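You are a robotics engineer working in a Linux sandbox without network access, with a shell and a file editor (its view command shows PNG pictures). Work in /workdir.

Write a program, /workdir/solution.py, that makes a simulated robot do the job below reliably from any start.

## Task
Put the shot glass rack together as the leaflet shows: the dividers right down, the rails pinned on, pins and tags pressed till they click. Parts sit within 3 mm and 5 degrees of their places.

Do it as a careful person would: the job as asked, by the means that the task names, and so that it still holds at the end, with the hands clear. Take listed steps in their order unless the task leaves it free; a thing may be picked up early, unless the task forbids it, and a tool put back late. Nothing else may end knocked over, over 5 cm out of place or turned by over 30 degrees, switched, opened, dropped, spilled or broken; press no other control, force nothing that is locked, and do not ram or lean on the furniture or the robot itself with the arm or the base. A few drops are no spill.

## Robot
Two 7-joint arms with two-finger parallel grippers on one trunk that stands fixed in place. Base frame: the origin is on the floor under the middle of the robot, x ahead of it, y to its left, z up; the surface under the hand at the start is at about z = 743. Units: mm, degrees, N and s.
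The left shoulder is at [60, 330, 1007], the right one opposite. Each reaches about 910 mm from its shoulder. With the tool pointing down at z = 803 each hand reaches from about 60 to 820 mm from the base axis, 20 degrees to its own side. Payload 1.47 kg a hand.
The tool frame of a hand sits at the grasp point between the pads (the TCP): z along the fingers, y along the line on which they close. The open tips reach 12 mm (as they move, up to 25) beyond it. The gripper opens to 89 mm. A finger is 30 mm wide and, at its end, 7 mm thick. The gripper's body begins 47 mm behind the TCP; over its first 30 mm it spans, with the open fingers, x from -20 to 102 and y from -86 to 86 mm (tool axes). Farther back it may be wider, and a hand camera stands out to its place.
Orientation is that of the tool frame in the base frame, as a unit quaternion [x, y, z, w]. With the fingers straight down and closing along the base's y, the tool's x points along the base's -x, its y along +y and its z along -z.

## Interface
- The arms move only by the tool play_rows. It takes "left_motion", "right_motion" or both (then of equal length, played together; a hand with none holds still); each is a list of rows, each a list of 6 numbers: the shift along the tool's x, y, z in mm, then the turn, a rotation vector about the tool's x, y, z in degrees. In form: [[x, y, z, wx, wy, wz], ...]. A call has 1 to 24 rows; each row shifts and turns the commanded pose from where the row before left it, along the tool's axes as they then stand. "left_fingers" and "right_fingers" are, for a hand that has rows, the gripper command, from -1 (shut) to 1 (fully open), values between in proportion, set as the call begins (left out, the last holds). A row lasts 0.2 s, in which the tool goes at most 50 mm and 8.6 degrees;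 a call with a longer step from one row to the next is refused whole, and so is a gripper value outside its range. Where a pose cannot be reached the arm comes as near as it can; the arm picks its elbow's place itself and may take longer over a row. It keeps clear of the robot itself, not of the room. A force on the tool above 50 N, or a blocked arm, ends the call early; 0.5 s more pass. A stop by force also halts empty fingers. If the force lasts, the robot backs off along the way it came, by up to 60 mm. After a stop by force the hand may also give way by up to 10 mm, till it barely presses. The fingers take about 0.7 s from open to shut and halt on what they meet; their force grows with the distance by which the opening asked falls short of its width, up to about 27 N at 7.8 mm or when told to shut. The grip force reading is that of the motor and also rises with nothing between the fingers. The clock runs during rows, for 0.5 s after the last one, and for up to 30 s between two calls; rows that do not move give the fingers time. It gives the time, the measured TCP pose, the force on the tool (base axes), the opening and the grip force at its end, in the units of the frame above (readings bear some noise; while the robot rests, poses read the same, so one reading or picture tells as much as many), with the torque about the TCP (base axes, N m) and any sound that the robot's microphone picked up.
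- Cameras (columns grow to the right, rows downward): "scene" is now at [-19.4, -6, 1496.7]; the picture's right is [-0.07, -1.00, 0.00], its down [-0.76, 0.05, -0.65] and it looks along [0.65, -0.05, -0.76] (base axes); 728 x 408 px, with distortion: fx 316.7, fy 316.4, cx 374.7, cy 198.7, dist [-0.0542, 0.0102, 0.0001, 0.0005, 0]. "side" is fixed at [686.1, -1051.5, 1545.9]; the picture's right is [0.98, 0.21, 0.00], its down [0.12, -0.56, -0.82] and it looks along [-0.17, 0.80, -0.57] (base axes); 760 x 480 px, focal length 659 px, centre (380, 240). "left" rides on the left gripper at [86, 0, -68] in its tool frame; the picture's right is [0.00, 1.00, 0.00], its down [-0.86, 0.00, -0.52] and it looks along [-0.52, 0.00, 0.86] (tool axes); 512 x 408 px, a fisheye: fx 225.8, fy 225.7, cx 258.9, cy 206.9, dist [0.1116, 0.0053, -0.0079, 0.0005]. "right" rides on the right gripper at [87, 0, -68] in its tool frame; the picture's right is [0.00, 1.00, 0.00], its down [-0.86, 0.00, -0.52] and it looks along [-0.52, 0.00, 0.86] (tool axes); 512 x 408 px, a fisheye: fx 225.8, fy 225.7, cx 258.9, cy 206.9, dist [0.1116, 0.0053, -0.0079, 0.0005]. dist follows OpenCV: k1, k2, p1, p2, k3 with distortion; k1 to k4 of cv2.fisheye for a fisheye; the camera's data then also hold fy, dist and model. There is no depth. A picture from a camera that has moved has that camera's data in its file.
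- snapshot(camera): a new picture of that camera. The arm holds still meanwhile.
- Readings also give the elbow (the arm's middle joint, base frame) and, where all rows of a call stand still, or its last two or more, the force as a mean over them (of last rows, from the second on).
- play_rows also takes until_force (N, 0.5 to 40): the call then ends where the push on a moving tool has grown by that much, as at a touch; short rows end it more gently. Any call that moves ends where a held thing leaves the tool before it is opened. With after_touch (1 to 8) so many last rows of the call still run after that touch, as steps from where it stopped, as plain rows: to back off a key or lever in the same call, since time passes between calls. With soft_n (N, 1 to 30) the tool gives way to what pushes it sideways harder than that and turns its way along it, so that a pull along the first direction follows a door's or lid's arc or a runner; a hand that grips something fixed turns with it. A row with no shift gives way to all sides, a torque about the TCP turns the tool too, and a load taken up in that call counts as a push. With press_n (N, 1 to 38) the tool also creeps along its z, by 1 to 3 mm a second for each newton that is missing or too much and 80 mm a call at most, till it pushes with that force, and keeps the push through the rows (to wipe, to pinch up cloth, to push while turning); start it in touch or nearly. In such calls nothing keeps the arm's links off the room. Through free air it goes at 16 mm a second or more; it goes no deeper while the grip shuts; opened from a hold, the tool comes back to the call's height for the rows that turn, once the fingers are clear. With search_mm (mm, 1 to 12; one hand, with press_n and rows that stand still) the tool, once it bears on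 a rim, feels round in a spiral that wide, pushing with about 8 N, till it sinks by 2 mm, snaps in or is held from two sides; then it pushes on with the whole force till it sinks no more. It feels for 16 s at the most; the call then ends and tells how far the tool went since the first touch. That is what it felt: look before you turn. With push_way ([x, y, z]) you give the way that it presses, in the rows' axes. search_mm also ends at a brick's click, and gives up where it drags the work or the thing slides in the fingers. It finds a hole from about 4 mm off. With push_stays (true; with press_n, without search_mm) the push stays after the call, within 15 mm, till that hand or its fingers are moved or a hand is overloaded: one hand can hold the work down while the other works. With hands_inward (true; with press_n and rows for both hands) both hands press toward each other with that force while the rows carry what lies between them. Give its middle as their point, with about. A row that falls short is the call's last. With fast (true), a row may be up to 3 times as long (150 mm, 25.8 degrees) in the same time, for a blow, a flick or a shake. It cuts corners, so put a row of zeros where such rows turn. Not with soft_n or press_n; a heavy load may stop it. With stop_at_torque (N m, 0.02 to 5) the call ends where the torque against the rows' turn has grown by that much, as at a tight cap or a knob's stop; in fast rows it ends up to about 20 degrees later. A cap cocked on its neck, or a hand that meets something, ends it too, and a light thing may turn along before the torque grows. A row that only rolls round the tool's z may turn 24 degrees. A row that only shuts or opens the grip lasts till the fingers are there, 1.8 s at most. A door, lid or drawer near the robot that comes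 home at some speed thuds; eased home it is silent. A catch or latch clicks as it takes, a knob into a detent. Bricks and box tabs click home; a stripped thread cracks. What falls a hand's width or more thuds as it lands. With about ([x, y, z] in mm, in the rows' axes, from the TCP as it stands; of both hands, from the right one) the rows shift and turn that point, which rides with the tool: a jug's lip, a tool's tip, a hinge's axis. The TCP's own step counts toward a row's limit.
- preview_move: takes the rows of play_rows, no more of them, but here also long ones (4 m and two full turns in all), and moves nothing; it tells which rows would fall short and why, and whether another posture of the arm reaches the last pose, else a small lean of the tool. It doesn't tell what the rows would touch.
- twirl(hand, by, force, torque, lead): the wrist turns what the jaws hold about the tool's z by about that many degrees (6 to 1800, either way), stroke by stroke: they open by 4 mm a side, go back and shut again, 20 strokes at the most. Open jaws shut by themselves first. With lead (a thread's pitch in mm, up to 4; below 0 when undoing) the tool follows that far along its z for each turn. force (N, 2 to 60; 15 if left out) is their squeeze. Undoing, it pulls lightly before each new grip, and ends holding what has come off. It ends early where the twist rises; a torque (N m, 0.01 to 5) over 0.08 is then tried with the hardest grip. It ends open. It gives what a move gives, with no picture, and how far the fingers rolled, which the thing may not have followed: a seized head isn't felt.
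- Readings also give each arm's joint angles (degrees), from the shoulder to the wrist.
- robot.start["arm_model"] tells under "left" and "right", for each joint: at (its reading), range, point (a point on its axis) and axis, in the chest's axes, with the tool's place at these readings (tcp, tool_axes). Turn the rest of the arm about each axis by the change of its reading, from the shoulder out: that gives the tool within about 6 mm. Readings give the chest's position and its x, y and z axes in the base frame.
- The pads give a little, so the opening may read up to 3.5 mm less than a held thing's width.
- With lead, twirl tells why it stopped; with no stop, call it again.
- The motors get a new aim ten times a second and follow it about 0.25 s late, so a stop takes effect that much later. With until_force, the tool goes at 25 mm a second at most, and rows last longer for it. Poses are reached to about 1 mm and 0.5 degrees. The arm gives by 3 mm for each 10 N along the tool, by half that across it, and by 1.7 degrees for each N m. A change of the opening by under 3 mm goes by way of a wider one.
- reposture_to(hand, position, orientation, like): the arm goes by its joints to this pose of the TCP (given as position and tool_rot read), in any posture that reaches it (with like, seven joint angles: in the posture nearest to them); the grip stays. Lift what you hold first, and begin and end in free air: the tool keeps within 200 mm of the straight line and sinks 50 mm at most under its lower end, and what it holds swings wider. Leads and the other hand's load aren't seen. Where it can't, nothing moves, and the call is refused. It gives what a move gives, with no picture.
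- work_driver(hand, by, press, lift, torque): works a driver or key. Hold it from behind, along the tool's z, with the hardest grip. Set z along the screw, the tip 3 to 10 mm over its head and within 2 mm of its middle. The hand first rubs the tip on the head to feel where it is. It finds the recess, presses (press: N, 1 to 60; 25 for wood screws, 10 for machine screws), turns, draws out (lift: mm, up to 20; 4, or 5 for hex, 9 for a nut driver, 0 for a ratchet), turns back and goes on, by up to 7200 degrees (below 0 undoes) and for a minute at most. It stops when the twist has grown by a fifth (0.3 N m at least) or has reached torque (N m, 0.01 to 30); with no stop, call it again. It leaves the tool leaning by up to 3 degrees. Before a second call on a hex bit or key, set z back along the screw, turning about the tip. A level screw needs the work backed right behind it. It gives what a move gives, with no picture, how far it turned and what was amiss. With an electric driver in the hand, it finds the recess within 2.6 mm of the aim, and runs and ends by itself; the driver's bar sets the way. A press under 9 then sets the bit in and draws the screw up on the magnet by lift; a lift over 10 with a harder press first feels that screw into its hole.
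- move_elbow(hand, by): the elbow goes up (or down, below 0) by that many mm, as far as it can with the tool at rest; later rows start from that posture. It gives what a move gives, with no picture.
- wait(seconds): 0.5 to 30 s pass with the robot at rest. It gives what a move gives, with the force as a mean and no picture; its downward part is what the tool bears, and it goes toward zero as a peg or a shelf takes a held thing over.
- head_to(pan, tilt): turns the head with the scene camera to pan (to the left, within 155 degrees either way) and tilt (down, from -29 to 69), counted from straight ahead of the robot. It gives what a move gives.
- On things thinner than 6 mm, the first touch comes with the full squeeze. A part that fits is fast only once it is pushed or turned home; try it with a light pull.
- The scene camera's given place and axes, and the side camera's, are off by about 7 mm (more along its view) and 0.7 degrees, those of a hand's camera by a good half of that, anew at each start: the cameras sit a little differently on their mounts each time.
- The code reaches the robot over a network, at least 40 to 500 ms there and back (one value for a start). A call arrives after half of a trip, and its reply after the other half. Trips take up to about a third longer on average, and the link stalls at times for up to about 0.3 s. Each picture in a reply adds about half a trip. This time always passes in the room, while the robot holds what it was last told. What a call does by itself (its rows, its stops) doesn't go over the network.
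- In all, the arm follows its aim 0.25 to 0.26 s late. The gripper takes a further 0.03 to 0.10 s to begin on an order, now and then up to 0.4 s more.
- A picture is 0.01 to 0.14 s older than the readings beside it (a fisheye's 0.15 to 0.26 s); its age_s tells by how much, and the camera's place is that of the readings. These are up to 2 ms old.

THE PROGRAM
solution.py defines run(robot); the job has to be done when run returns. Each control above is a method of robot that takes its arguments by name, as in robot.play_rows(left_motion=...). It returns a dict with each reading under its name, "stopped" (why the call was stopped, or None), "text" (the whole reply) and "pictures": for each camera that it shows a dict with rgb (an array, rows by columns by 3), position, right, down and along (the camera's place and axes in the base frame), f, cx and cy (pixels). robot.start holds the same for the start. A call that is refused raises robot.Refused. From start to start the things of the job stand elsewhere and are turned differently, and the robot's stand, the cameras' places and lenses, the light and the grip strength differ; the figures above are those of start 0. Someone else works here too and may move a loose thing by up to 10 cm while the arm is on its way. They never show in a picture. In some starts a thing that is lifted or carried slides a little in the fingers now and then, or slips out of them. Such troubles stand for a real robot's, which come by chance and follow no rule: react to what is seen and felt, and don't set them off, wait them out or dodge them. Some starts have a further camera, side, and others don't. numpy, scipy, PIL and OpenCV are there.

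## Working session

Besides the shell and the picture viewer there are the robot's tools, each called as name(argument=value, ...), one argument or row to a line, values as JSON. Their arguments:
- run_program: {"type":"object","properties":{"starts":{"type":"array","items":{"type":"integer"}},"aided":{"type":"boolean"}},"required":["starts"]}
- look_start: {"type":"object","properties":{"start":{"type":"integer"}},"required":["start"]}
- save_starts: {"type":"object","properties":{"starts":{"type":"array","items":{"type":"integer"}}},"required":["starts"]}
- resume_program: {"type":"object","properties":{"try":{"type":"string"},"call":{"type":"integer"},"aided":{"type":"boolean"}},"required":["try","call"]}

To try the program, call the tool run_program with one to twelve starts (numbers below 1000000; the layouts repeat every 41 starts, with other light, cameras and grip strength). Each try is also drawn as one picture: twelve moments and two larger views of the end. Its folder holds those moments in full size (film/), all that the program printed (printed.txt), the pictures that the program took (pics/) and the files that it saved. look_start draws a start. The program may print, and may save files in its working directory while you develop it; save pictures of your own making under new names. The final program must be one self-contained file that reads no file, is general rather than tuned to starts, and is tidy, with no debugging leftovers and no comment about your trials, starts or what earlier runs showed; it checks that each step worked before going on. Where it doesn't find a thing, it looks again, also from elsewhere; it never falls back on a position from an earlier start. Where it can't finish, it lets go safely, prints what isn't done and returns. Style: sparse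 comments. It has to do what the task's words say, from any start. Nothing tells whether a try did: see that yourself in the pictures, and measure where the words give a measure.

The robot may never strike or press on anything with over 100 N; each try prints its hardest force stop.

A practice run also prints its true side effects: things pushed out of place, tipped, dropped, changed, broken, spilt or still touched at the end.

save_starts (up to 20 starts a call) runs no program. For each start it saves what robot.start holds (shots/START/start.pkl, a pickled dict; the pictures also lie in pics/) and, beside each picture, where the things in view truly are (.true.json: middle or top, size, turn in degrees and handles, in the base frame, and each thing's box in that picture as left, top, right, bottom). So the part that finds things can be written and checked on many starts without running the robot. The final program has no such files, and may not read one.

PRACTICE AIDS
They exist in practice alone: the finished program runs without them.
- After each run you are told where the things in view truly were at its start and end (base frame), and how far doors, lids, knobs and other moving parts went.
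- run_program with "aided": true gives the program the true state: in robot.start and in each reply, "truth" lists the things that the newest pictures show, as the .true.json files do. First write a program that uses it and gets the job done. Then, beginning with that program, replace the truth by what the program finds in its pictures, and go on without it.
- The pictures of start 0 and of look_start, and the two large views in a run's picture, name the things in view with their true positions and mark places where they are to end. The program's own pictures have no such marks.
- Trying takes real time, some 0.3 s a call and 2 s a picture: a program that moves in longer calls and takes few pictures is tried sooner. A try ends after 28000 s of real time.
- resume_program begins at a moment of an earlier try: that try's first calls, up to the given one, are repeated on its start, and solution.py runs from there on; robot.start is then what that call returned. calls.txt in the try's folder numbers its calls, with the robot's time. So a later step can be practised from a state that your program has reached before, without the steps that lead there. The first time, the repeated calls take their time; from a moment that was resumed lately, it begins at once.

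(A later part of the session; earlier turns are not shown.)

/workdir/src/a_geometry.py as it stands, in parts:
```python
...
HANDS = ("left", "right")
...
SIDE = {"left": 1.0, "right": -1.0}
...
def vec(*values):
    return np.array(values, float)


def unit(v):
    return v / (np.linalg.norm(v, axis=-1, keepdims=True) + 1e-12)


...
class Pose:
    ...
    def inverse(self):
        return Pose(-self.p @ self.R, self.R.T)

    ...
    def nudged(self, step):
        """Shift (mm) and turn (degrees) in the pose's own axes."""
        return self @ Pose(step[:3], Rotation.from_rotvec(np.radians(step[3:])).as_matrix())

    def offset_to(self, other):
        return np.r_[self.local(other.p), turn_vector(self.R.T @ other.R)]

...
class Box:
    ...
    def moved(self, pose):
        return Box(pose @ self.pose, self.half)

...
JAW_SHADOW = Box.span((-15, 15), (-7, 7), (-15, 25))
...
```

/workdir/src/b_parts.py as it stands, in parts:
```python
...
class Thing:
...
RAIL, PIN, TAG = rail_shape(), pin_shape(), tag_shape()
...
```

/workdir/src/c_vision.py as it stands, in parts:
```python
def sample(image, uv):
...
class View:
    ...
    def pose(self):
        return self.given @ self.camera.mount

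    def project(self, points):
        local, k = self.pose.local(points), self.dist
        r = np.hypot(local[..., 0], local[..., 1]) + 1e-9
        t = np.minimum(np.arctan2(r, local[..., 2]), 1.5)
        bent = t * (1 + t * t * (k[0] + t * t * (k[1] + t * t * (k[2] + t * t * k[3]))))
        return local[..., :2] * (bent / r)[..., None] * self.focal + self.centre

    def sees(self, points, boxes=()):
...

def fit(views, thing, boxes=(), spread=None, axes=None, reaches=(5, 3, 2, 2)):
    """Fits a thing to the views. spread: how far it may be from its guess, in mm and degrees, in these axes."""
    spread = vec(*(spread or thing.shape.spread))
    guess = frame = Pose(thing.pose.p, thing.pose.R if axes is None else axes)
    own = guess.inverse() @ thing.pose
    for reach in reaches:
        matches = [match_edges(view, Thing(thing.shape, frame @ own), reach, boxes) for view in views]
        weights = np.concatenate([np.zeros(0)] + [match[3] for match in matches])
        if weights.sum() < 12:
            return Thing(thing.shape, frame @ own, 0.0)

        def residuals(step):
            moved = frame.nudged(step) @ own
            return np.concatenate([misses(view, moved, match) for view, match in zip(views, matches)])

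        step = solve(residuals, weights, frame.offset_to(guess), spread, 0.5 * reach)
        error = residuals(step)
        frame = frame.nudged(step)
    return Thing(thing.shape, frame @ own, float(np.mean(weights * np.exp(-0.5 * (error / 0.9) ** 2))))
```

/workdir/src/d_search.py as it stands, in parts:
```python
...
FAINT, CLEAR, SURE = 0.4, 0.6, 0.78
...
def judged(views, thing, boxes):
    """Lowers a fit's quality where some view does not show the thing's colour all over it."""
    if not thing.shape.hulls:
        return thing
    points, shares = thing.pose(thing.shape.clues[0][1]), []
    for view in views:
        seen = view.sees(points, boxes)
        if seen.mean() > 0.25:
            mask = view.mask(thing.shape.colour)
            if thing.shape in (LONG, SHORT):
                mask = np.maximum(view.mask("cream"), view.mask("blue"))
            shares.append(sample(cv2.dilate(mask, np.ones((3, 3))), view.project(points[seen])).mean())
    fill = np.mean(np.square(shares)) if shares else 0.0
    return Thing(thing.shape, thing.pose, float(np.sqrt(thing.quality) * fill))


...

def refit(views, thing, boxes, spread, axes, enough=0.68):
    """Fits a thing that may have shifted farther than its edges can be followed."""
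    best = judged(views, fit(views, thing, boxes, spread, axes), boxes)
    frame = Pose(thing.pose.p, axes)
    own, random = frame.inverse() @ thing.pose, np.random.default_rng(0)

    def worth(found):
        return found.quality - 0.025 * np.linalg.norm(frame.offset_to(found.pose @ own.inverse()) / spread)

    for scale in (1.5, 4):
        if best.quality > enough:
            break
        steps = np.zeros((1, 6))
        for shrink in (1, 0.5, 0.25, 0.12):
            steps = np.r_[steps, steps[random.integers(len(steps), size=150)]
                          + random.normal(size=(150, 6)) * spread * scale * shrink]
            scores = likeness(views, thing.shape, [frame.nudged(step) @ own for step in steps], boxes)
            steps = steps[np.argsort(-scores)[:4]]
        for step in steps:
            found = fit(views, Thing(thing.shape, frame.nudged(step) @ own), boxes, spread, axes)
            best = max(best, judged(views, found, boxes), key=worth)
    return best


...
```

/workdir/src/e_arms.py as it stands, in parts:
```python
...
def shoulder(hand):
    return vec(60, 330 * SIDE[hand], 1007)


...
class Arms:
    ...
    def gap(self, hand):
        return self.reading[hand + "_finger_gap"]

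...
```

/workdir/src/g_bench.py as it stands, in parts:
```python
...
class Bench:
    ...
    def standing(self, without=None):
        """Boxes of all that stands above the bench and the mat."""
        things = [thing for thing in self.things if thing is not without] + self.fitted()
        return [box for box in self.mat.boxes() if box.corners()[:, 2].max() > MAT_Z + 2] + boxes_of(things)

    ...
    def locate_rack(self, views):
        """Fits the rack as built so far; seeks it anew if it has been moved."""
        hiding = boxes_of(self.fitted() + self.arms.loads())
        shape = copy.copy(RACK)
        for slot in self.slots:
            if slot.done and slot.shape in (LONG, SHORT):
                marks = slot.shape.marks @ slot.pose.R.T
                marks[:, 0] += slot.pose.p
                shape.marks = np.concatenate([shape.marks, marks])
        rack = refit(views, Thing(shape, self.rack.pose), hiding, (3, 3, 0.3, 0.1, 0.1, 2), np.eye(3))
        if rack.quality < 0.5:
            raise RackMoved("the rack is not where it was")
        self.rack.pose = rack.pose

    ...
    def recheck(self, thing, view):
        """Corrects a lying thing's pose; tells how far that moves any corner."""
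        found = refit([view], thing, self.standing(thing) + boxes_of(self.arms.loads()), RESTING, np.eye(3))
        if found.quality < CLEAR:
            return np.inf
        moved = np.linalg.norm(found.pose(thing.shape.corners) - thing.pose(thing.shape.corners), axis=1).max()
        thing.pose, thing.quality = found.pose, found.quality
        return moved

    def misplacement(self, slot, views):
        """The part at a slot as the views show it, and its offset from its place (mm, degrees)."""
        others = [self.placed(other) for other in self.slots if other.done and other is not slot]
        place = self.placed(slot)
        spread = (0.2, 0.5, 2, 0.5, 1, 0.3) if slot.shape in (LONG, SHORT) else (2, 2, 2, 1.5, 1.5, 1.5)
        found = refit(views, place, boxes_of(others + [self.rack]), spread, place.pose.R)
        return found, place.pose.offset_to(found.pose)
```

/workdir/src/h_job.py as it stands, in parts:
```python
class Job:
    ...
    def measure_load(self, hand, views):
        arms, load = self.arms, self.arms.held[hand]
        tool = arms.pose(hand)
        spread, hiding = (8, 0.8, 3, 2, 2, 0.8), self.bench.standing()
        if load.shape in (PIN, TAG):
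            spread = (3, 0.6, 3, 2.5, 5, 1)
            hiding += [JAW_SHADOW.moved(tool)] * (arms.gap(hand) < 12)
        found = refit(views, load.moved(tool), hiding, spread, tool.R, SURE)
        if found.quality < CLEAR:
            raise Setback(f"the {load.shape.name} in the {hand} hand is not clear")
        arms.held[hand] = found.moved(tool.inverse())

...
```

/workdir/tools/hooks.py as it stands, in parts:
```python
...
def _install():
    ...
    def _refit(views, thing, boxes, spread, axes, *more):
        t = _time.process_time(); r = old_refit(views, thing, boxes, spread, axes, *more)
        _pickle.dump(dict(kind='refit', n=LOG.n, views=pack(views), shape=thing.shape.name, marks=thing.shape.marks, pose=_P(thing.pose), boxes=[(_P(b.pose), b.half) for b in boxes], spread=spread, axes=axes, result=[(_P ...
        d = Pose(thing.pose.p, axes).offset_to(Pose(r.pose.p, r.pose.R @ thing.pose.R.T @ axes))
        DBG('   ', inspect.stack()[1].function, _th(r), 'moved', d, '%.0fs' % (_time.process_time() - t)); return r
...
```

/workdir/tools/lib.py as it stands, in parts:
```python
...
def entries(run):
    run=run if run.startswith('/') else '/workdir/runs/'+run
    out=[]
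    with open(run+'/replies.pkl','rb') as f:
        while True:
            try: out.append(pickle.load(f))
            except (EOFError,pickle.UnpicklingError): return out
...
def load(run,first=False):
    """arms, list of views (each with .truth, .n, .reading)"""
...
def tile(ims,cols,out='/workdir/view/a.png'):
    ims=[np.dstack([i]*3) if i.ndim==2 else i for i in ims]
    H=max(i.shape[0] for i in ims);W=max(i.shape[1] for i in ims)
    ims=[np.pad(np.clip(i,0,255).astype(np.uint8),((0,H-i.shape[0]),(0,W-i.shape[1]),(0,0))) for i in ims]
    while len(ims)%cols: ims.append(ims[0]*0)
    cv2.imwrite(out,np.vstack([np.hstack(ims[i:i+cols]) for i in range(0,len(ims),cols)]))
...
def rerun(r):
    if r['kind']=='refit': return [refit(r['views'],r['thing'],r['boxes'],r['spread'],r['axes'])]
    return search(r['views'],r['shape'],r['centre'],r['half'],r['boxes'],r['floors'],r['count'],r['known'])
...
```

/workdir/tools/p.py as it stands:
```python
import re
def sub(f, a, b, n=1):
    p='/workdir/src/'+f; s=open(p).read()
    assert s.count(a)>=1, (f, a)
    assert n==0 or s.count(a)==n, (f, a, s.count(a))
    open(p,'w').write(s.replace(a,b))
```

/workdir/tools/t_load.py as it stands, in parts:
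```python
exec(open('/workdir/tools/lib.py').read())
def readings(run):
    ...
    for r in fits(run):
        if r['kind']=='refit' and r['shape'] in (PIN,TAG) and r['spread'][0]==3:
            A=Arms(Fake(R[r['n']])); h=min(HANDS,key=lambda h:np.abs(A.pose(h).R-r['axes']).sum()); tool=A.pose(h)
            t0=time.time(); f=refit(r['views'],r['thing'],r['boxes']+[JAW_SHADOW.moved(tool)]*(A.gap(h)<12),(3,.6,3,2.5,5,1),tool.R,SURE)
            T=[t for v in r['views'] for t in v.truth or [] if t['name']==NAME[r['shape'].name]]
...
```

View /workdir/view/a.png

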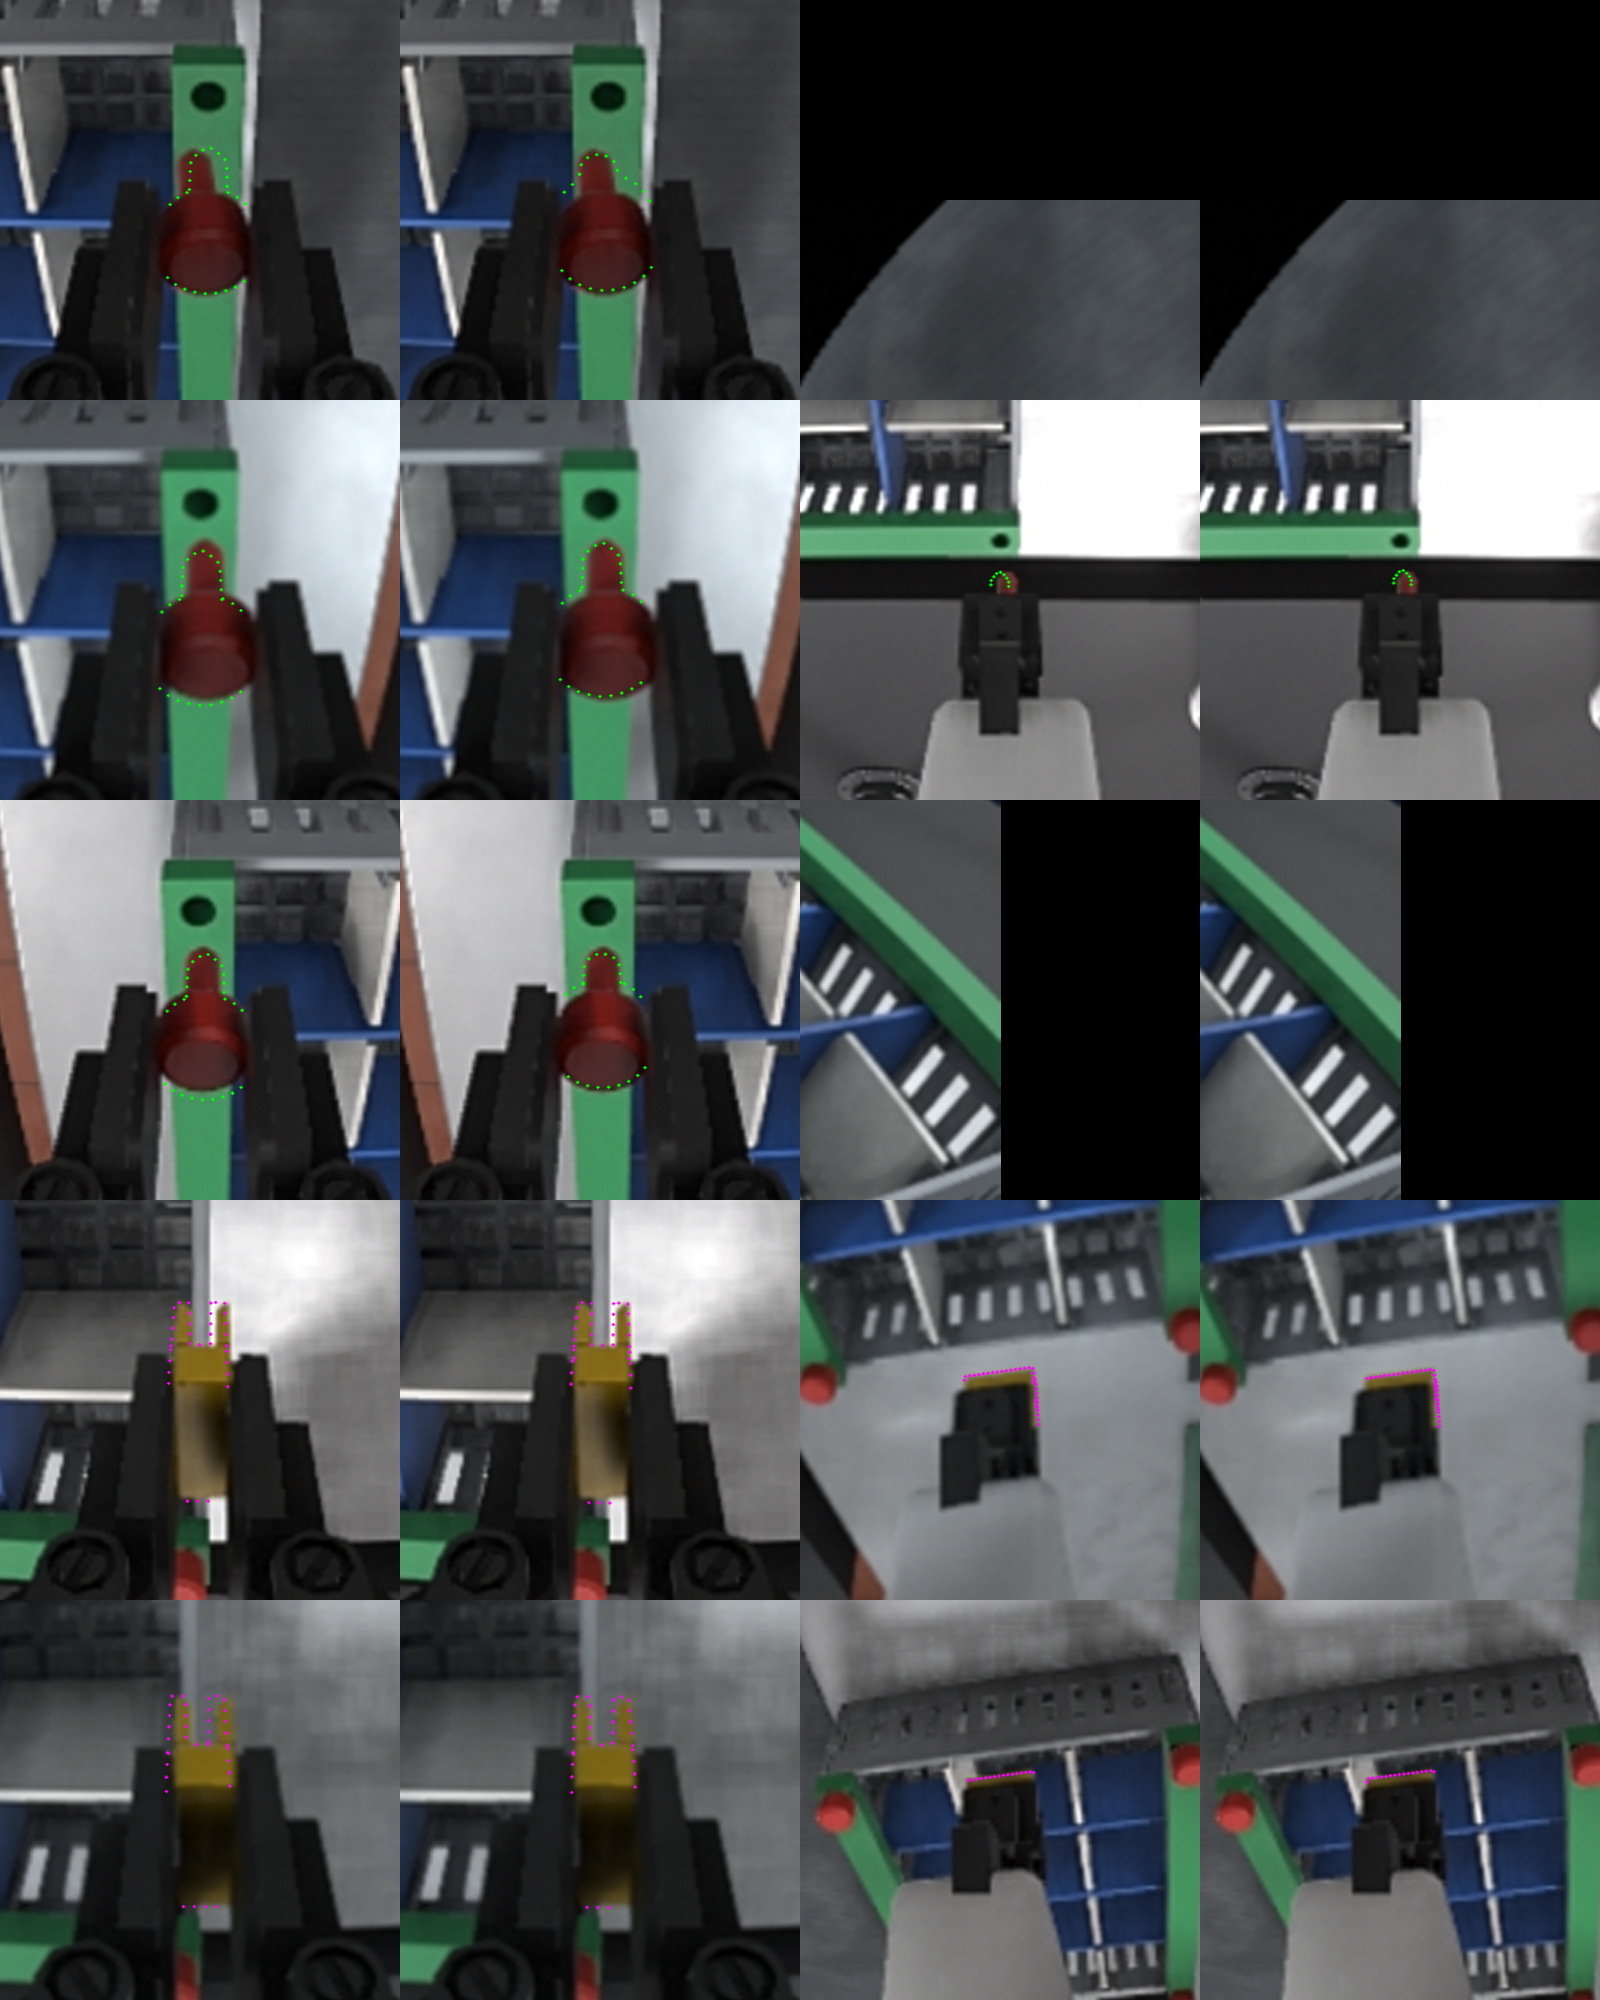

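```bash
cd /workdir && cat > /tmp/e1.py <<'E'
exec(open('/tmp/p.py').read())
sub('c_vision.py', 'def fit(views, thing, boxes=(), spread=None, axes=None, reaches', 'def fit(views, thing, boxes=(), spread=None, frame=None, reaches')
sub('c_vision.py', 'in mm and degrees, in these axes."""', 'in mm and degrees, in this frame."""')
sub('c_vision.py', 'guess = frame = Pose(thing.pose.p, thing.pose.R if axes is None else axes)', 'guess = frame = frame or thing.pose')
sub('d_search.py', 'def refit(views, thing, boxes, spread, axes, enough', 'def refit(views, thing, boxes, spread, frame, enough')
sub('d_search.py', '''fit(views, thing, boxes, spread, axes), boxes)
    frame = Pose(thing.pose.p, axes)
''', '''fit(views, thing, boxes, spread, frame), boxes)
''')
sub('d_search.py', 'found = fit(views, Thing(thing.shape, frame.nudged(step) @ own), boxes, spread, axes)', 'found = fit(views, Thing(thing.shape, frame.nudged(step) @ own), boxes, spread, frame.nudged(step))')
sub('d_search.py', '''    points, shares = thing.pose(thing.shape.clues[0][1]), []
    for view in views:
        seen = view.sees(points, boxes)
        if seen.mean() > 0.25:
''', '''    points, shown, count = thing.pose(thing.shape.clues[0][1]), 0.0, 0
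    for view in views:
        seen = view.sees(points, boxes)
        if seen.any():
''')
sub('d_search.py', '''            shares.append(sample(cv2.dilate(mask, np.ones((3, 3))), view.project(points[seen])).mean())
    fill = np.mean(np.square(shares)) if shares else 0.0
    return Thing(thing.shape, thing.pose, float(np.sqrt(thing.quality) * fill))''', '''            shown += seen.sum() * sample(cv2.dilate(mask, np.ones((3, 3))), view.project(points[seen])).mean() ** 2
            count += seen.sum()
    return Thing(thing.shape, thing.pose, float(np.sqrt(thing.quality) * shown / max(count, 8)))''')
sub('g_bench.py', '(3, 3, 0.3, 0.1, 0.1, 2), np.eye(3))', '(3, 3, 0.3, 0.1, 0.1, 2), self.rack.pose)')
sub('g_bench.py', 'RESTING, np.eye(3))', 'RESTING, Pose(thing.pose.p))')
sub('g_bench.py', 'spread, place.pose.R)', 'spread, place.pose)')
sub('h_job.py', '''        spread, hiding = (8, 0.8, 3, 2, 2, 0.8), self.bench.standing()
        if load.shape in (PIN, TAG):
            spread = (3, 0.6, 3, 2.5, 5, 1)
            hiding += [JAW_SHADOW.moved(tool)] * (arms.gap(hand) < 12)
        found = refit(views, load.moved(tool), hiding, spread, tool.R, SURE)
        if found.quality < CLEAR:''', '''        spread = {PIN: (2, 0.6, 1.5, 5, 5, 1), TAG: (2, 0.6, 1.5, 1, 3, 1)}.get(load.shape, (6, 0.8, 2, 1.5, 2, 0.8))
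        hiding = self.bench.standing() + [JAW_SHADOW.moved(tool)] * (7 < arms.gap(hand) < 12)
        found = refit(views, load.moved(tool), hiding, spread, tool @ Pose(18 * Z), SURE)
        if found.quality < 0.5:''')
E
python3 /tmp/e1.py; python3 - <<'E'
import re
s=open('/workdir/tools/hooks.py').read()
s=s.replace("spread=spread, axes=axes,","spread=spread, axes=axes.R, pivot=axes.p,").replace("d = Pose(thing.pose.p, axes).offset_to(Pose(r.pose.p, r.pose.R @ thing.pose.R.T @ axes))","d = axes.offset_to(r.pose @ thing.pose.inverse() @ axes)")
open('/workdir/tools/hooks.py','w').write(s)
s=open('/workdir/tools/lib.py').read()
s=s.replace("r['spread'],r['axes'])]","r['spread'],Pose(r.get('pivot',r['thing'].pose.p),r['axes']))]")
open('/workdir/tools/lib.py','w').write(s)
s=open('/workdir/tools/t_load.py').read()
s=s.replace("(3,.6,3,2.5,5,1),tool.R,SURE)","{PIN: (2, 0.6, 1.5, 5, 5, 1), TAG: (2, 0.6, 1.5, 1, 3, 1)}[r['shape']],tool@Pose(18*Z),SURE)").replace("r['spread'][0]==3","r['spread'][1] in (.6,.8)")
open('/workdir/tools/t_load.py','w').write(s)
E
python3 tools/t_load.py 010_start0,010_start3,010_start12 | grep -v "g8"; grep -v "park" runs/010_start3/debug.txt | sed -n '/#40[0-9] /,$p' | sed 's/stopped in row.*//' | cut -c1-175 | head -70
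```

```text
t0 428 pin l g18 prior [0. 1. 1.] t -2 | old q0.82 [-1. -0.  0.] t -0 | new q0.82 [-1. -2.  1.] t  2 3s
t3 316 pin r g18 prior [ 0. -1. -1.] t  0 | old q0.91 [-1. -2. -2.] t  0 | new q0.93 [-1. -1. -1.] t  2 0s
t3 450 pin l g18 prior [-0.  3.  3.] t-17 | old q0.82 [-1.  2.  0.] t-14 | new q0.82 [-1.  1.  1.] t-13 0s
t3 458 pin l g18 prior [-1.  2.  0.] t-15 | old q0.86 [-1.  1.  0.] t-12 | new q0.86 [-1.  1.  1.] t-12 0s
12 305 pin r g18 prior [-1. -1. -1.] t -5 | old q0.91 [-1. -2. -1.] t -2 | new q0.86 [-1. -1. -1.] t -3 0s
12 330 pin r g18 prior [ 1. -1.  1.] t -5 | old q0.75 [-1.  4.  6.] t  6 | new q0.79 [-0. -5. -4.] t  4 2s
12 336 pin r g18 prior [-1.  3.  6.] t-10 | old q0.82 [-0.  0.  2.] t -4 | new q0.81 [-0.  1.  2.] t -5 2s
12 379 pin l g18 prior [-0.  2. -0.] t -2 | old q0.65 [-2. -0. -1.] t  5 | new q0.65 [-1. -1. -1.] t  3 3s
12 384 pin l g18 prior [-2. -0. -1.] t -5 | old q0.63 [-2. -1.  1.] t -1 | new q0.59 [-2.  0. -1.] t -4 4s
12 585 pin r g18 prior [ 0. -1.  3.] t -0 | old q0.72 [1. 1. 2.] t  4 | new q0.75 [0. 1. 2.] t  5 2s
12 590 pin r g18 prior [1. 1. 1.] t -6 | old q0.79 [-0.  1.  2.] t -4 | new q0.77 [1. 1. 2.] t -3 4s
12 620 tag r g10 prior [-0.  0.  0.] t -1 | old q0.54 [1. 0. 2.] t  2 | new q0.66 [ 0. -1.  0.] t  1 4s
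12 626 tag r g10 prior [-0.  0.  0.] t -1 | old q0.51 [-1. -0.  1.] t  1 | new q0.63 [ 0. -0.  1.] t -0 4s
12 662 tag l g10 prior [ 0. -1. -0.] t  0 | old q0.57 [-0. -1. -0.] t  2 | new q0.56 [-0. -1. -0.] t  1 4s
12 668 tag l g10 prior [ 0. -0. -0.] t -1 | old q0.61 [ 0. -1. -0.] t  0 | new q0.65 [ 1. -2.  2.] t  6 4s
12 702 tag l g10 prior [-1.  1. -0.] t  0 | old q0.64 [-1.  0. -1.] t  1 | new q0.58 [-1. -0. -0.] t  0 4s
12 711 tag l g10 prior [-1. -0. -0.] t -2 | old q0.71 [-1.  0. -1.] t  1 | new q0.54 [-1. -0. -0.] t -2 4s
12 745 tag l g10 prior [ 0.  0. -0.] t -1 | old q0.58 [ 1.  1. -1.] t  8 | new q0.58 [-1. -1.  0.] t -1 4s
12 751 tag l g10 prior [ 0. -0. -0.] t -1 | old q0.52 [ 1. -1. -0.] t  3 | new q0.57 [-0. -1.  0.] t -1 4s
12 784 tag l g10 prior [ 1. -1. -0.] t -0 | old q0.74 [-0.  2.  2.] t-16 | new q0.69 [ 0. -1.  0.] t -1 4s
12 798 tag r g10 prior [2. 1. 1.] t-163 | old q0.61 [ 0. -0.  1.] t-147 | new q0.75 [-0. -1.  1.] t-150 4s
12 801 tag r g10 prior [ 1. -1.  1.] t-177 | old q0.75 [ 0. -0.  3.] t-173 | new q0.90 [-0. -1.  1.] t-177 0s
[#402 p77 762s]     measure_load pin q0.50 [529.4   4.9 876. ] yaw 93.9 tilt 30.7 | err [ 0.  5. 12.] y169 t45 moved [-11.5  -0.4  -4.4  -3.1 -14.4  -1.5] 3s
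[#402 p77 762s] PRINT Trying again: the pin in the right hand is not clear.
[#402 p77 762s]  lay_aside right
[#405 p77 773s]     feel right True rest [-0.5 -1.1  2.8] F [-0.3, -0.7, 0.9]
   . #406 right [567.0, -50.5, 769.4] F [0.2, 0.4, 0.5] gap 7.6 
[#406 p77 775s]     feel right False rest [  0.5  -0.4 -14.1] F [0.2, 0.4, 0.5]
[#420 p80 799s]   search pin 1 2s
[#420 p80 799s]       pin q0.95 [559.  -39.8 752.6] yaw -145.9 tilt 90.5 | err [-1.  0.  1.] y-145 t90
[#420 p80 799s] FILL 8 pin
[#420 p80 799s]  choose pin [559.  -39.8 752.6] right PASS w 8 gap 24 aside 0 lean 0 yaw 124 cost 7.0
[#423 p81 808s]     recheck pin q0.98 [559.1 -39.9 752.5] yaw -145.8 tilt 90.5 | err [-1.  0.  1.] y-145 t90 moved [ 0.1 -0.1 -0.   0.   0.   0. ] 0s
[#426 p81 814s]     feel right True rest [-1.3  1.  -0.2] F [-0.8, 0.6, 0.1]
[#430 p81 821s]  picked True gap 8.2
[#430 p81 821s]  pass_on right
[#436 p83 829s]     measure_load pin q0.74 [530.1   0.7 869.3] yaw 134.2 tilt 53.9 | err [-2. -0.  3.] y170 t43 moved [ -2.3   1.8  -2.1 -36.3   2.4  17.3] 4s
[#439 p83 840s]     feel left True rest [ 0.2  0.4 -0.9] F [0.2, -0.3, 0.3]
[#450 p85 856s]   watch {'left': (array([447., 116., 889.]), 90), 'right': (array([530., -82., 924.]), 90)}
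[#450 p85 856s]     locate_rack rack q0.88 [361.5   0.1 739.8] yaw 90.2 tilt 0.1 | err [-2.  0. -0.] y90 t0 moved [-1.1 -0.1  0.1  0.   0.   0. ] 0s
[#450 p85 856s]     measure_load pin q0.82 [446.2 114.6 852.3] yaw -0.1 tilt 3.1 | err [-1.  2.  0.] y37 t17 moved [ 1.1  0.6  2.2 -1.8  2.6 -0.1] 0s
[#450 p85 856s]     misplacement rail q0.92 [446.4   0.8 805.9] yaw 90.2 tilt 0.1 | err [-1. -0. -0.] y90 t0 moved [ 0.5 -0.  -0.1  0.   0.1 -0. ] 0s
   . #453 left [444.2, 114.7, 867.0] F [-0.6, 1.0, 0.7] gap 18.2 
[#453 p85 862s]     feel left False rest [ 1.2  0.6 -9.2] F [-0.6, 1.0, 0.7]
[#454 p85 864s] PRINT Trying again: the pin did not go in.
[#454 p85 864s] FILL 8 pin
[#458 p87 866s]   watch {'left': (array([446., 114., 891.]), 90), 'right': (array([530., -82., 924.]), 90)}
[#458 p87 866s]     locate_rack rack q0.83 [361.5   0.1 739.9] yaw 90.2 tilt 0.1 | err [-2.  0. -0.] y90 t0 moved [0. 0. 0. 0. 0. 0.] 0s
[#458 p87 866s]     measure_load pin q0.86 [446.2 113.4 854.4] yaw 0.5 tilt 3.1 | err [-1.  1.  0.] y37 t15 moved [ 0.6 -0.   0.  -0.7  2.8 -0. ] 0s
[#458 p87 866s]     misplacement rail q0.94 [446.4   0.8 805.9] yaw 90.2 tilt 0.0 | err [-1. -0. -0.] y90 t0 moved [ 0.4  0.1 -0.1  0.   0.1 -0. ] 0s
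   . #462 left [445.2, 112.7, 867.0] F [0.5, -0.4, 0.9] gap 18.2 
[#462 p87 873s]     feel left False rest [-0.2  1.4 -9.2] F [0.5, -0.4, 0.9]
[#463 p87 875s] PRINT Trying again: the pin did not go in.
[#463 p87 875s]  lay_aside left
[#466 p87 882s]     feel left True rest [-1.9  0.  -1.3] F [-0.8, -0.3, 0.1]
   . #467 left [561.0, 52.7, 797.8] F [0.9, 0.4, -0.2] gap 18.2 
[#467 p87 884s]     feel left False rest [ -2.   -1.1 -13.9] F [0.9, 0.4, -0.2]
[#478 p90 900s]   search pin 1 2s
[#478 p90 900s]       pin q0.97 [524.9  70.8 762.7] yaw -0.0 tilt 179.2 | err [-0. -0.  2.] y28 t180
[#478 p90 900s] FILL 8 pin
[#478 p90 900s]  choose pin [ 686.1 -368.6  749.3] right PASS w 8 gap 24 aside 0 lean 0 yaw 75 cost 7.2
[#481 p91 912s]     recheck pin q0.95 [ 686.6 -368.6  749.2] yaw 163.7 tilt 89.5 | err [-0. -1.  0.] y164 t90 moved [ 0.5 -0.  -0.1 -0.1  0.  -0.9] 0s
[#485 p91 920s]     feel right True rest [-0.5 -0.3 -0.1] F [0.5, -0.3, 0.6]
[#489 p91 926s]  picked True gap 7.6
[#489 p91 926s]  pass_on right
   . #493 right [534.4, -29.4, 866.6] F [-1.5, 0.3, -0.9] gap 0.0 
[#493 p91 934s] PRINT Trying again: the pin slipped from the right hand.
[#493 p91 934s] FILL 8 pin
[#493 p91 934s]  choose pin [524.9  70.8 762.7] left PASS w 8 gap 24 aside 0 lean 0 yaw -180 cost 8.4
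[#496 p92 960s]     recheck pin q0.97 [524.8  70.3 762.7] yaw -0.1 tilt 179.3 | err [-0. -1.  2.] y28 t180 moved [-0.1 -0.5 -0.  -0.   0.1 -0.1] 0s
[#501 p92 970s]     feel left True rest [1.1 1.2 0.4] F [-0.4, 0.3, -0.2]
[#505 p92 976s]  picked True gap 8.0
[#505 p92 976s]  pass_on left
   . #510 left [529.4, 26.5, 866.7] F [0.8, 0.1, 0.5] gap 8.0 
[#510 p92 990s] PRINT Trying again: the left hand was stopped on its way: 
[#510 p92 990s] FILL 8 pin
[#510 p92 990s]  pass_on left
[#516 p94 999s]     measure_load pin q0.97 [527.8  -1.8 865.6] yaw -87.5 tilt 90.3 | err [-0. -1.  1.] y-1 t90 moved [ 0.2  0.6  2.  -0.2 -0.7 -0.1] 0s
[#519 p94 1006s]     feel right True rest [-1.6  0.8 -0.7] F [-0.1, 0.2, 0.5]
[#527 p94 1022s] PRINT Trying again: the left hand finds no way to where it is needed.
[#527 p94 1022s] PRINT Not finished, a step keeps failing. Not fitted: 3 x pin, 2 x tag
[#529 p94 1028s]  lay_aside right
[#532 p94 1038s]     feel right True rest [-0.6  0.7  2.9] F [-0.2, 1.3, -0.5]
   . #533 right [560.5, -10.7, 797.3] F [-0.2, 0.4, 0.2] gap 18.2 
[#533 p94 1040s]     feel right False rest [ -0.6   0.9 -15.7] F [-0.2, 0.4, 0.2]
[#544 p97 1054s]   search pin 2 3s
[#544 p97 1054s]       pin q0.98 [ 552.6 -122.   762.2] yaw 0.0 tilt 179.3 | err [-1. -0.  1.] y84 t180
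[#544 p97 1054s]       pin q0.43 [561.3 -16.1 765.7] yaw 0.0 tilt 178.6 | err [ 0. -5.  5.] y1 t0
[#546 p97 1061s] PRINT END calls 546 pics 97 clock 1061 real 1268 cpu 179
```

```bash
cd /workdir && python3 tools/t_load.py 010_start3 450 >/dev/null; cp view/a.png view/b.png; python3 tools/t_load.py 010_start12 330 585 >/dev/null; python3 - <<'E'
exec(open('/workdir/tools/lib.py').read())
tile([cv2.imread('view/b.png'),cv2.imread('view/a.png')[:400],cv2.imread('view/a.png')[400:]],1)
n=0
for name,args,d in entries('010_start3')[1:]:
    n+='refused' not in d
    if 489<=n<=527 and 'left_position' in d: print(n,name,[ (d[h+'_position'],d[h+'_elbow'],np.round(d[h+'_joint angles'])) for h in HANDS if h+'_motion' in args or args.get('hand')==h],d['stopped'],d.get('heard'))
E
grep "preview" runs/010_start3/debug.txt | tail -8 | cut -c1-220
```

```text
489 play_rows [([682.6, -381.0, 833.0], [306.6, -190.2, 1101.2], array([ 40.,  68., -76.,  81.,  66.,  81.,  70.]))] None None
491 play_rows [([399.3, 429.4, 979.8], [16.7, 596.9, 1137.2], array([ 72., -69., -58., 132., -53.,  97., -78.]))] None None
493 play_rows [([534.4, -29.4, 866.6], [150.8, -133.3, 1211.6], array([ 79.,  42., -71., 116.,  91.,  77.,  57.]))] stopped in row 11 (right hand): the held thing left the tool; the commanded pose is now the measured one thud
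495 play_rows [([527.0, 71.2, 841.2], [259.9, 369.2, 1220.4], array([ 156.,  -38., -118.,  109.,  -40.,   58.,   56.]))] None None
497 play_rows [([523.6, 69.8, 814.5], [271.2, 369.4, 1214.6], array([ 157.,  -40., -121.,  111.,  -43.,   55.,   58.]))] None None
498 play_rows [([525.5, 69.5, 813.9], [274.2, 368.6, 1214.7], array([ 158.,  -41., -121.,  110.,  -43.,   55.,   58.]))] None None
499 play_rows [([523.8, 70.6, 813.8], [272.2, 369.8, 1212.5], array([ 157.,  -40., -121.,  111.,  -43.,   55.,   57.]))] None None
500 play_rows [([524.7, 70.9, 814.6], [270.0, 368.1, 1210.3], array([ 158.,  -40., -121.,  110.,  -43.,   55.,   58.]))] None None
501 play_rows [([523.7, 69.1, 787.4], [281.5, 367.9, 1198.1], array([ 159.,  -43., -123.,  111.,  -46.,   52.,   60.]))] None None
502 play_rows [([523.9, 69.2, 787.5], [281.5, 367.9, 1198.1], array([ 159.,  -43., -123.,  111.,  -46.,   52.,   60.]))] None None
503 play_rows [([523.9, 69.2, 787.5], [281.5, 367.9, 1198.1], array([ 159.,  -43., -123.,  111.,  -46.,   52.,   60.]))] None None
504 play_rows [([523.8, 69.5, 818.9], [270.1, 371.6, 1212.7], array([ 157.,  -40., -120.,  110.,  -43.,   56.,   58.]))] None None
505 play_rows [([525.8, 70.9, 853.9], [258.0, 373.1, 1222.2], array([ 154.,  -38., -116.,  109.,  -40.,   59.,   56.]))] None None
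507 play_rows [([407.1, -414.6, 974.9], [49.3, -207.9, 1276.8], array([ 114.,   31., -136.,  136.,   24.,   71., -138.]))] None None
508 play_rows [([402.5, -430.2, 979.3], [44.7, -205.1, 1276.5], array([ 114.,   31., -138.,  136.,   22.,   70., -146.]))] None None
510 play_rows [([529.4, 26.5, 866.7], [231.5, 544.8, 895.9], array([ 118., -110., -102.,  122.,  -31.,   28.,  -81.]))] stopped in row 17 (left hand): the arm was blocked (forearm on something outside); the commanded pose is now the measured one None
512 play_rows [([529.2, 24.7, 864.9], [230.9, 540.3, 886.0], array([ 118., -112., -103.,  122.,  -29.,   28.,  -86.]))] None None
514 play_rows [([529.6, -89.8, 863.3], [269.3, -476.1, 1160.0], array([ 135.,  -52., -130.,  119.,   65.,   60., -148.]))] None None
517 play_rows [([526.8, -57.1, 867.6], [276.9, -475.2, 1154.5], array([ 137.,  -54., -128.,  119.,   68.,   56., -150.]))] None None
518 play_rows [([527.8, -57.3, 865.5], [274.6, -472.0, 1156.5], array([ 137.,  -54., -128.,  119.,   68.,   56., -150.]))] None None
519 play_rows [([529.3, -36.7, 866.1], [284.5, -465.2, 1150.5], array([ 140.,  -55., -127.,  118.,   70.,   54., -151.]))] None None
520 play_rows [([527.8, -36.9, 865.2], [285.2, -464.7, 1152.1], array([ 140.,  -54., -127.,  118.,   70.,   54., -151.]))] None None
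521 play_rows [([528.1, -37.0, 865.2], [285.2, -464.7, 1152.1], array([ 140.,  -54., -127.,  118.,   70.,   54., -151.]))] None None
522 play_rows [([528.1, -37.0, 865.2], [285.2, -464.7, 1152.1], array([ 140.,  -54., -127.,  118.,   70.,   54., -151.]))] None None
523 play_rows [([528.8, 24.8, 864.6], [228.2, 540.0, 885.9], array([ 118., -112., -103.,  122.,  -29.,   28.,  -86.]))] None None
524 play_rows [([531.3, 104.6, 866.1], [199.6, 581.1, 934.2], array([ 109., -102., -104.,  123.,  -11.,   36.,  -99.]))] None None
526 play_rows [([447.1, 115.8, 889.9], [334.3, -300.2, 1111.8], array([175., -68., -91.,  90., -68.,  87., 173.]))] None None
527 play_rows [([446.0, 116.1, 888.8], [335.1, -301.2, 1112.7], array([175., -68., -92.,  90., -68.,  87., 173.]))] None None
   . preview left hand would fall short: row 15, 16, 17, 18, 19 (row 15: the arm would meet the other arm; short by 23.0 mm and 15.0 degrees; no clear posture reaches the last pose from here)
   . preview left hand would fall short: row 11, 12 (row 11: the arm would meet the other arm; short by 22.0 mm and 5.0 degrees; no clear posture reaches the last pose from here; it does with the tool turned by [-10.0, -
   . preview left hand would fall short: row 21, 22 (row 21: the arm would meet the other arm; short by 25.0 mm and 0.0 degrees; no clear posture reaches the last pose from here; it does with the tool turned by [-10.0, -
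   . preview left hand would fall short: row 15, 16, 17, 18 (row 15: the arm would meet the other arm; short by 6.0 mm and 4.0 degrees; no clear posture reaches the last pose from here; it does with the tool turned by [-
   . preview left hand would fall short: row 22, 23 (row 22: the arm would meet the other arm; short by 24.0 mm and 0.0 degrees; no clear posture reaches the last pose from here; it does with the tool turned by [-10.0, -
   . preview left hand would fall short: row 15, 16, 17, 18, 19 (row 15: the arm would meet the other arm; short by 6.0 mm and 3.0 degrees; no clear posture reaches the last pose from here)
```

View /workdir/view/a.png

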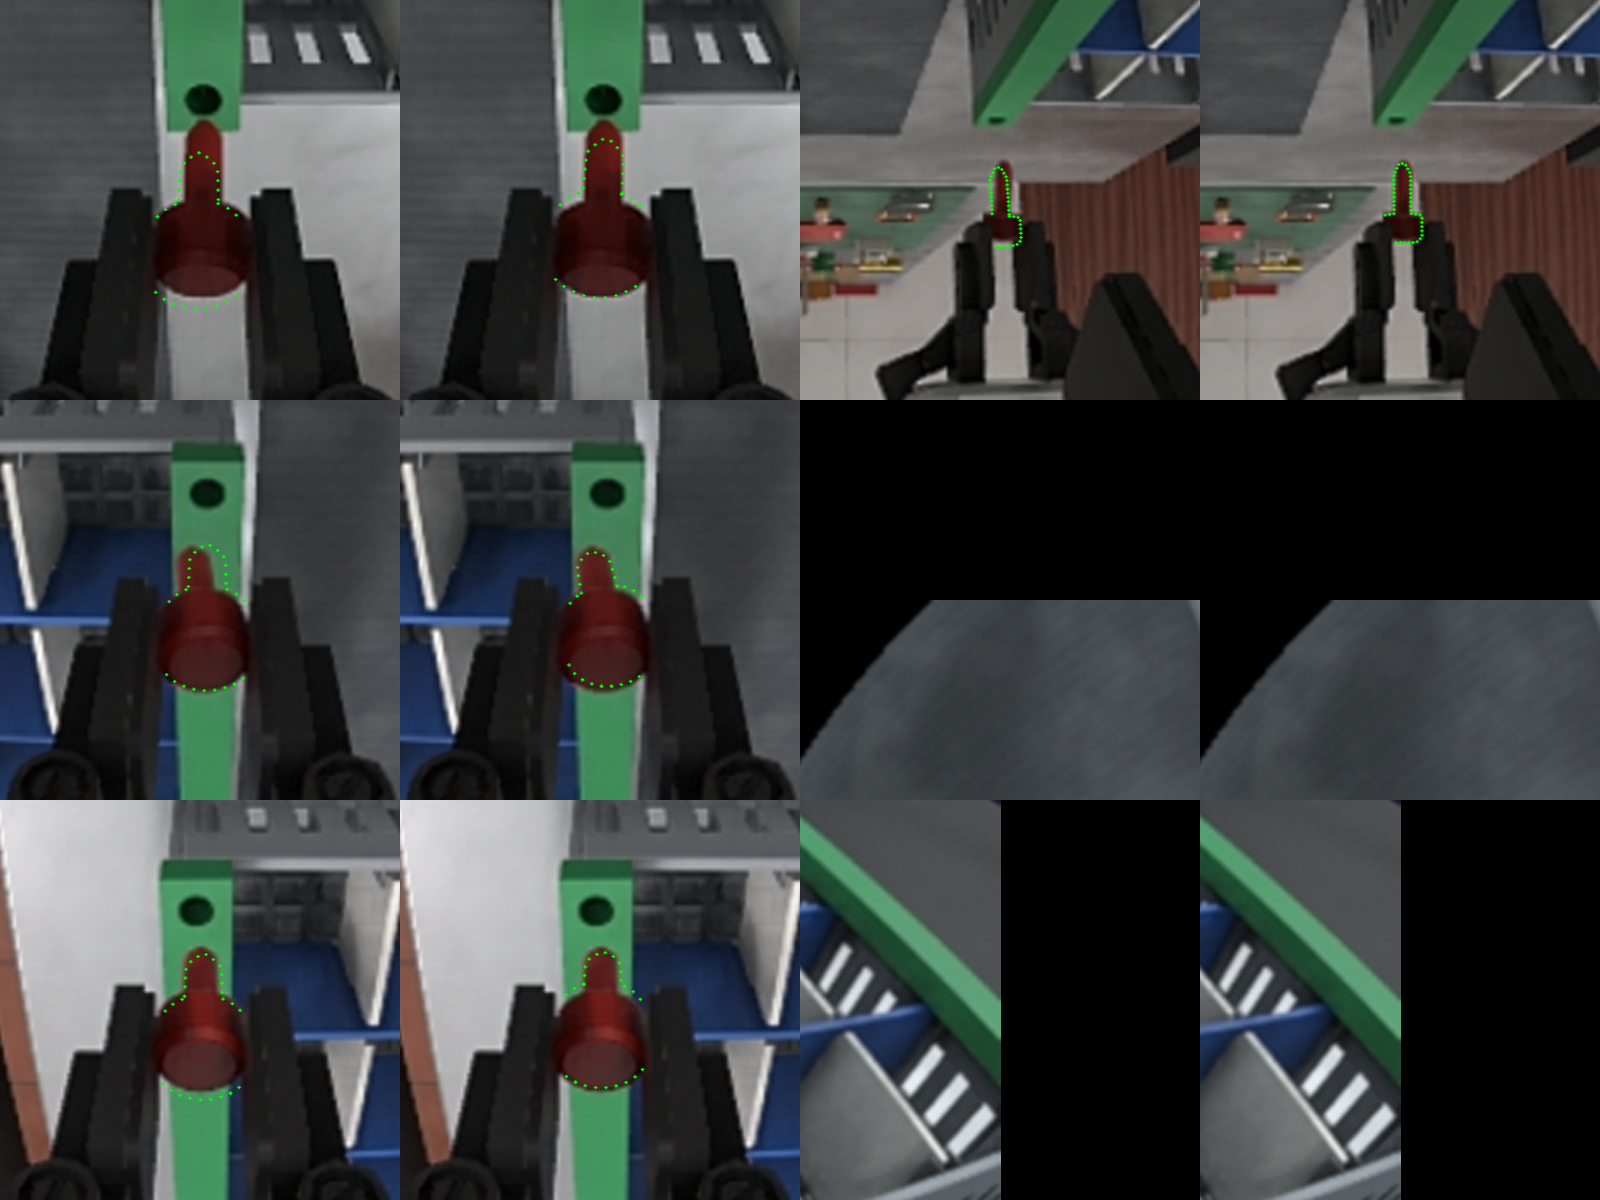

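View /workdir/runs/010_start3/film.png

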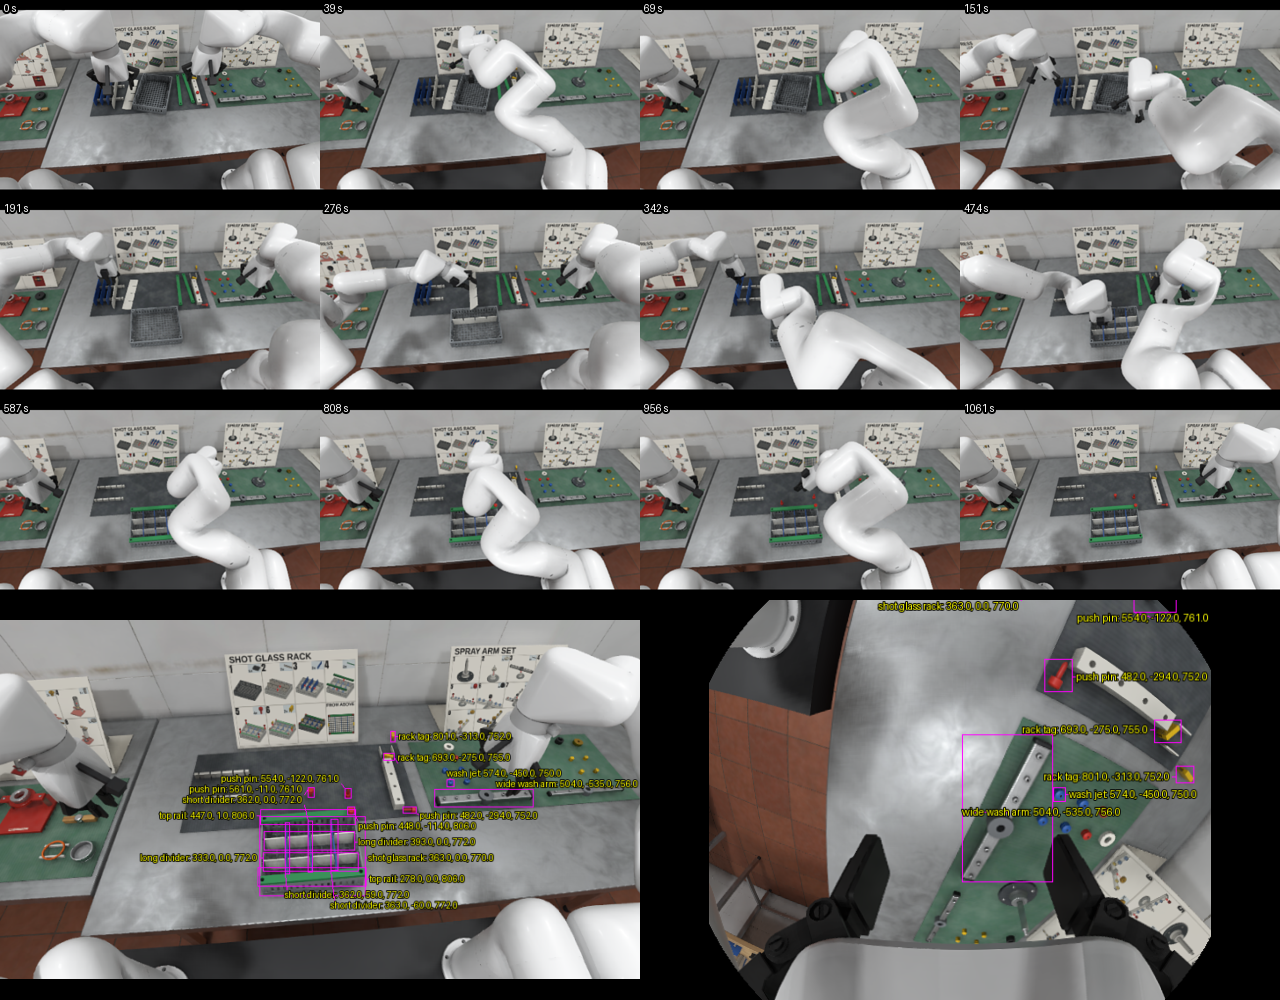

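```bash
cd /workdir && python3 - <<'E'
exec(open('/workdir/tools/lib.py').read())
import matplotlib
E
python3 - <<'E'
exec(open('/workdir/tools/lib.py').read())
im=np.full((900,1500,3),255,np.uint8)
for k,run in enumerate(('010_start0','010_start3','010_start12')):
    R=[d for name,args,d in entries(run) if 'left_position' in d]
    for h,c in (('left',(255,0,0)),('right',(0,0,255))):
        pts=[]
        for d in R:
            s=shoulder(h); P=Pose(d[h+'_position'],Rotation.from_quat(d[h+'_tool_rot']).as_matrix()); w=P(vec(0,0,-247)); ax=unit(w-s); e=np.array(d[h+'_elbow'])-s; e-=ax*(e@ax); up=unit(Z-ax*ax[2]); out=np.cross(up,ax)*SIDE[h]
            pts.append((d['clock']*1500/1700,150+300*k-np.degrees(np.arctan2(e@out,e@up))))
        cv2.polylines(im,[np.array(pts,np.int32)],False,c,1)
    for a in (-90,-45,0,45,90): cv2.line(im,(0,150+300*k-a),(1500,150+300*k-a),(0,0,0) if a==0 else (200,200,200))
    for name,args,d in entries(run):
        if name=='preview_move' and 'fall short' in d.get('text',''): print(run[-2:],d['text'].split('(row')[1].split(':')[1].split(';')[0].split('(')[0])
cv2.imwrite('view/a.png',im)
E

```

```text
t0  joint 7 at its end 
t3  the arm would meet the other arm
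t3  the arm would meet the other arm
t3  the arm would meet the other arm
t3  the arm would meet the other arm
t3  the arm would meet the other arm
t3  the arm would meet the other arm
12  joint 7 at its end 
12  joint 7 at its end 
12  joint 7 at its end 
12  joint 7 at its end 
12  the arm would meet the robot's body
12  the arm would meet the other arm
12  the arm would meet the other armTraceback (most recent call last):
  File "<stdin>", line 2, in <module>
ModuleNotFoundError: No module named 'matplotlib'
```

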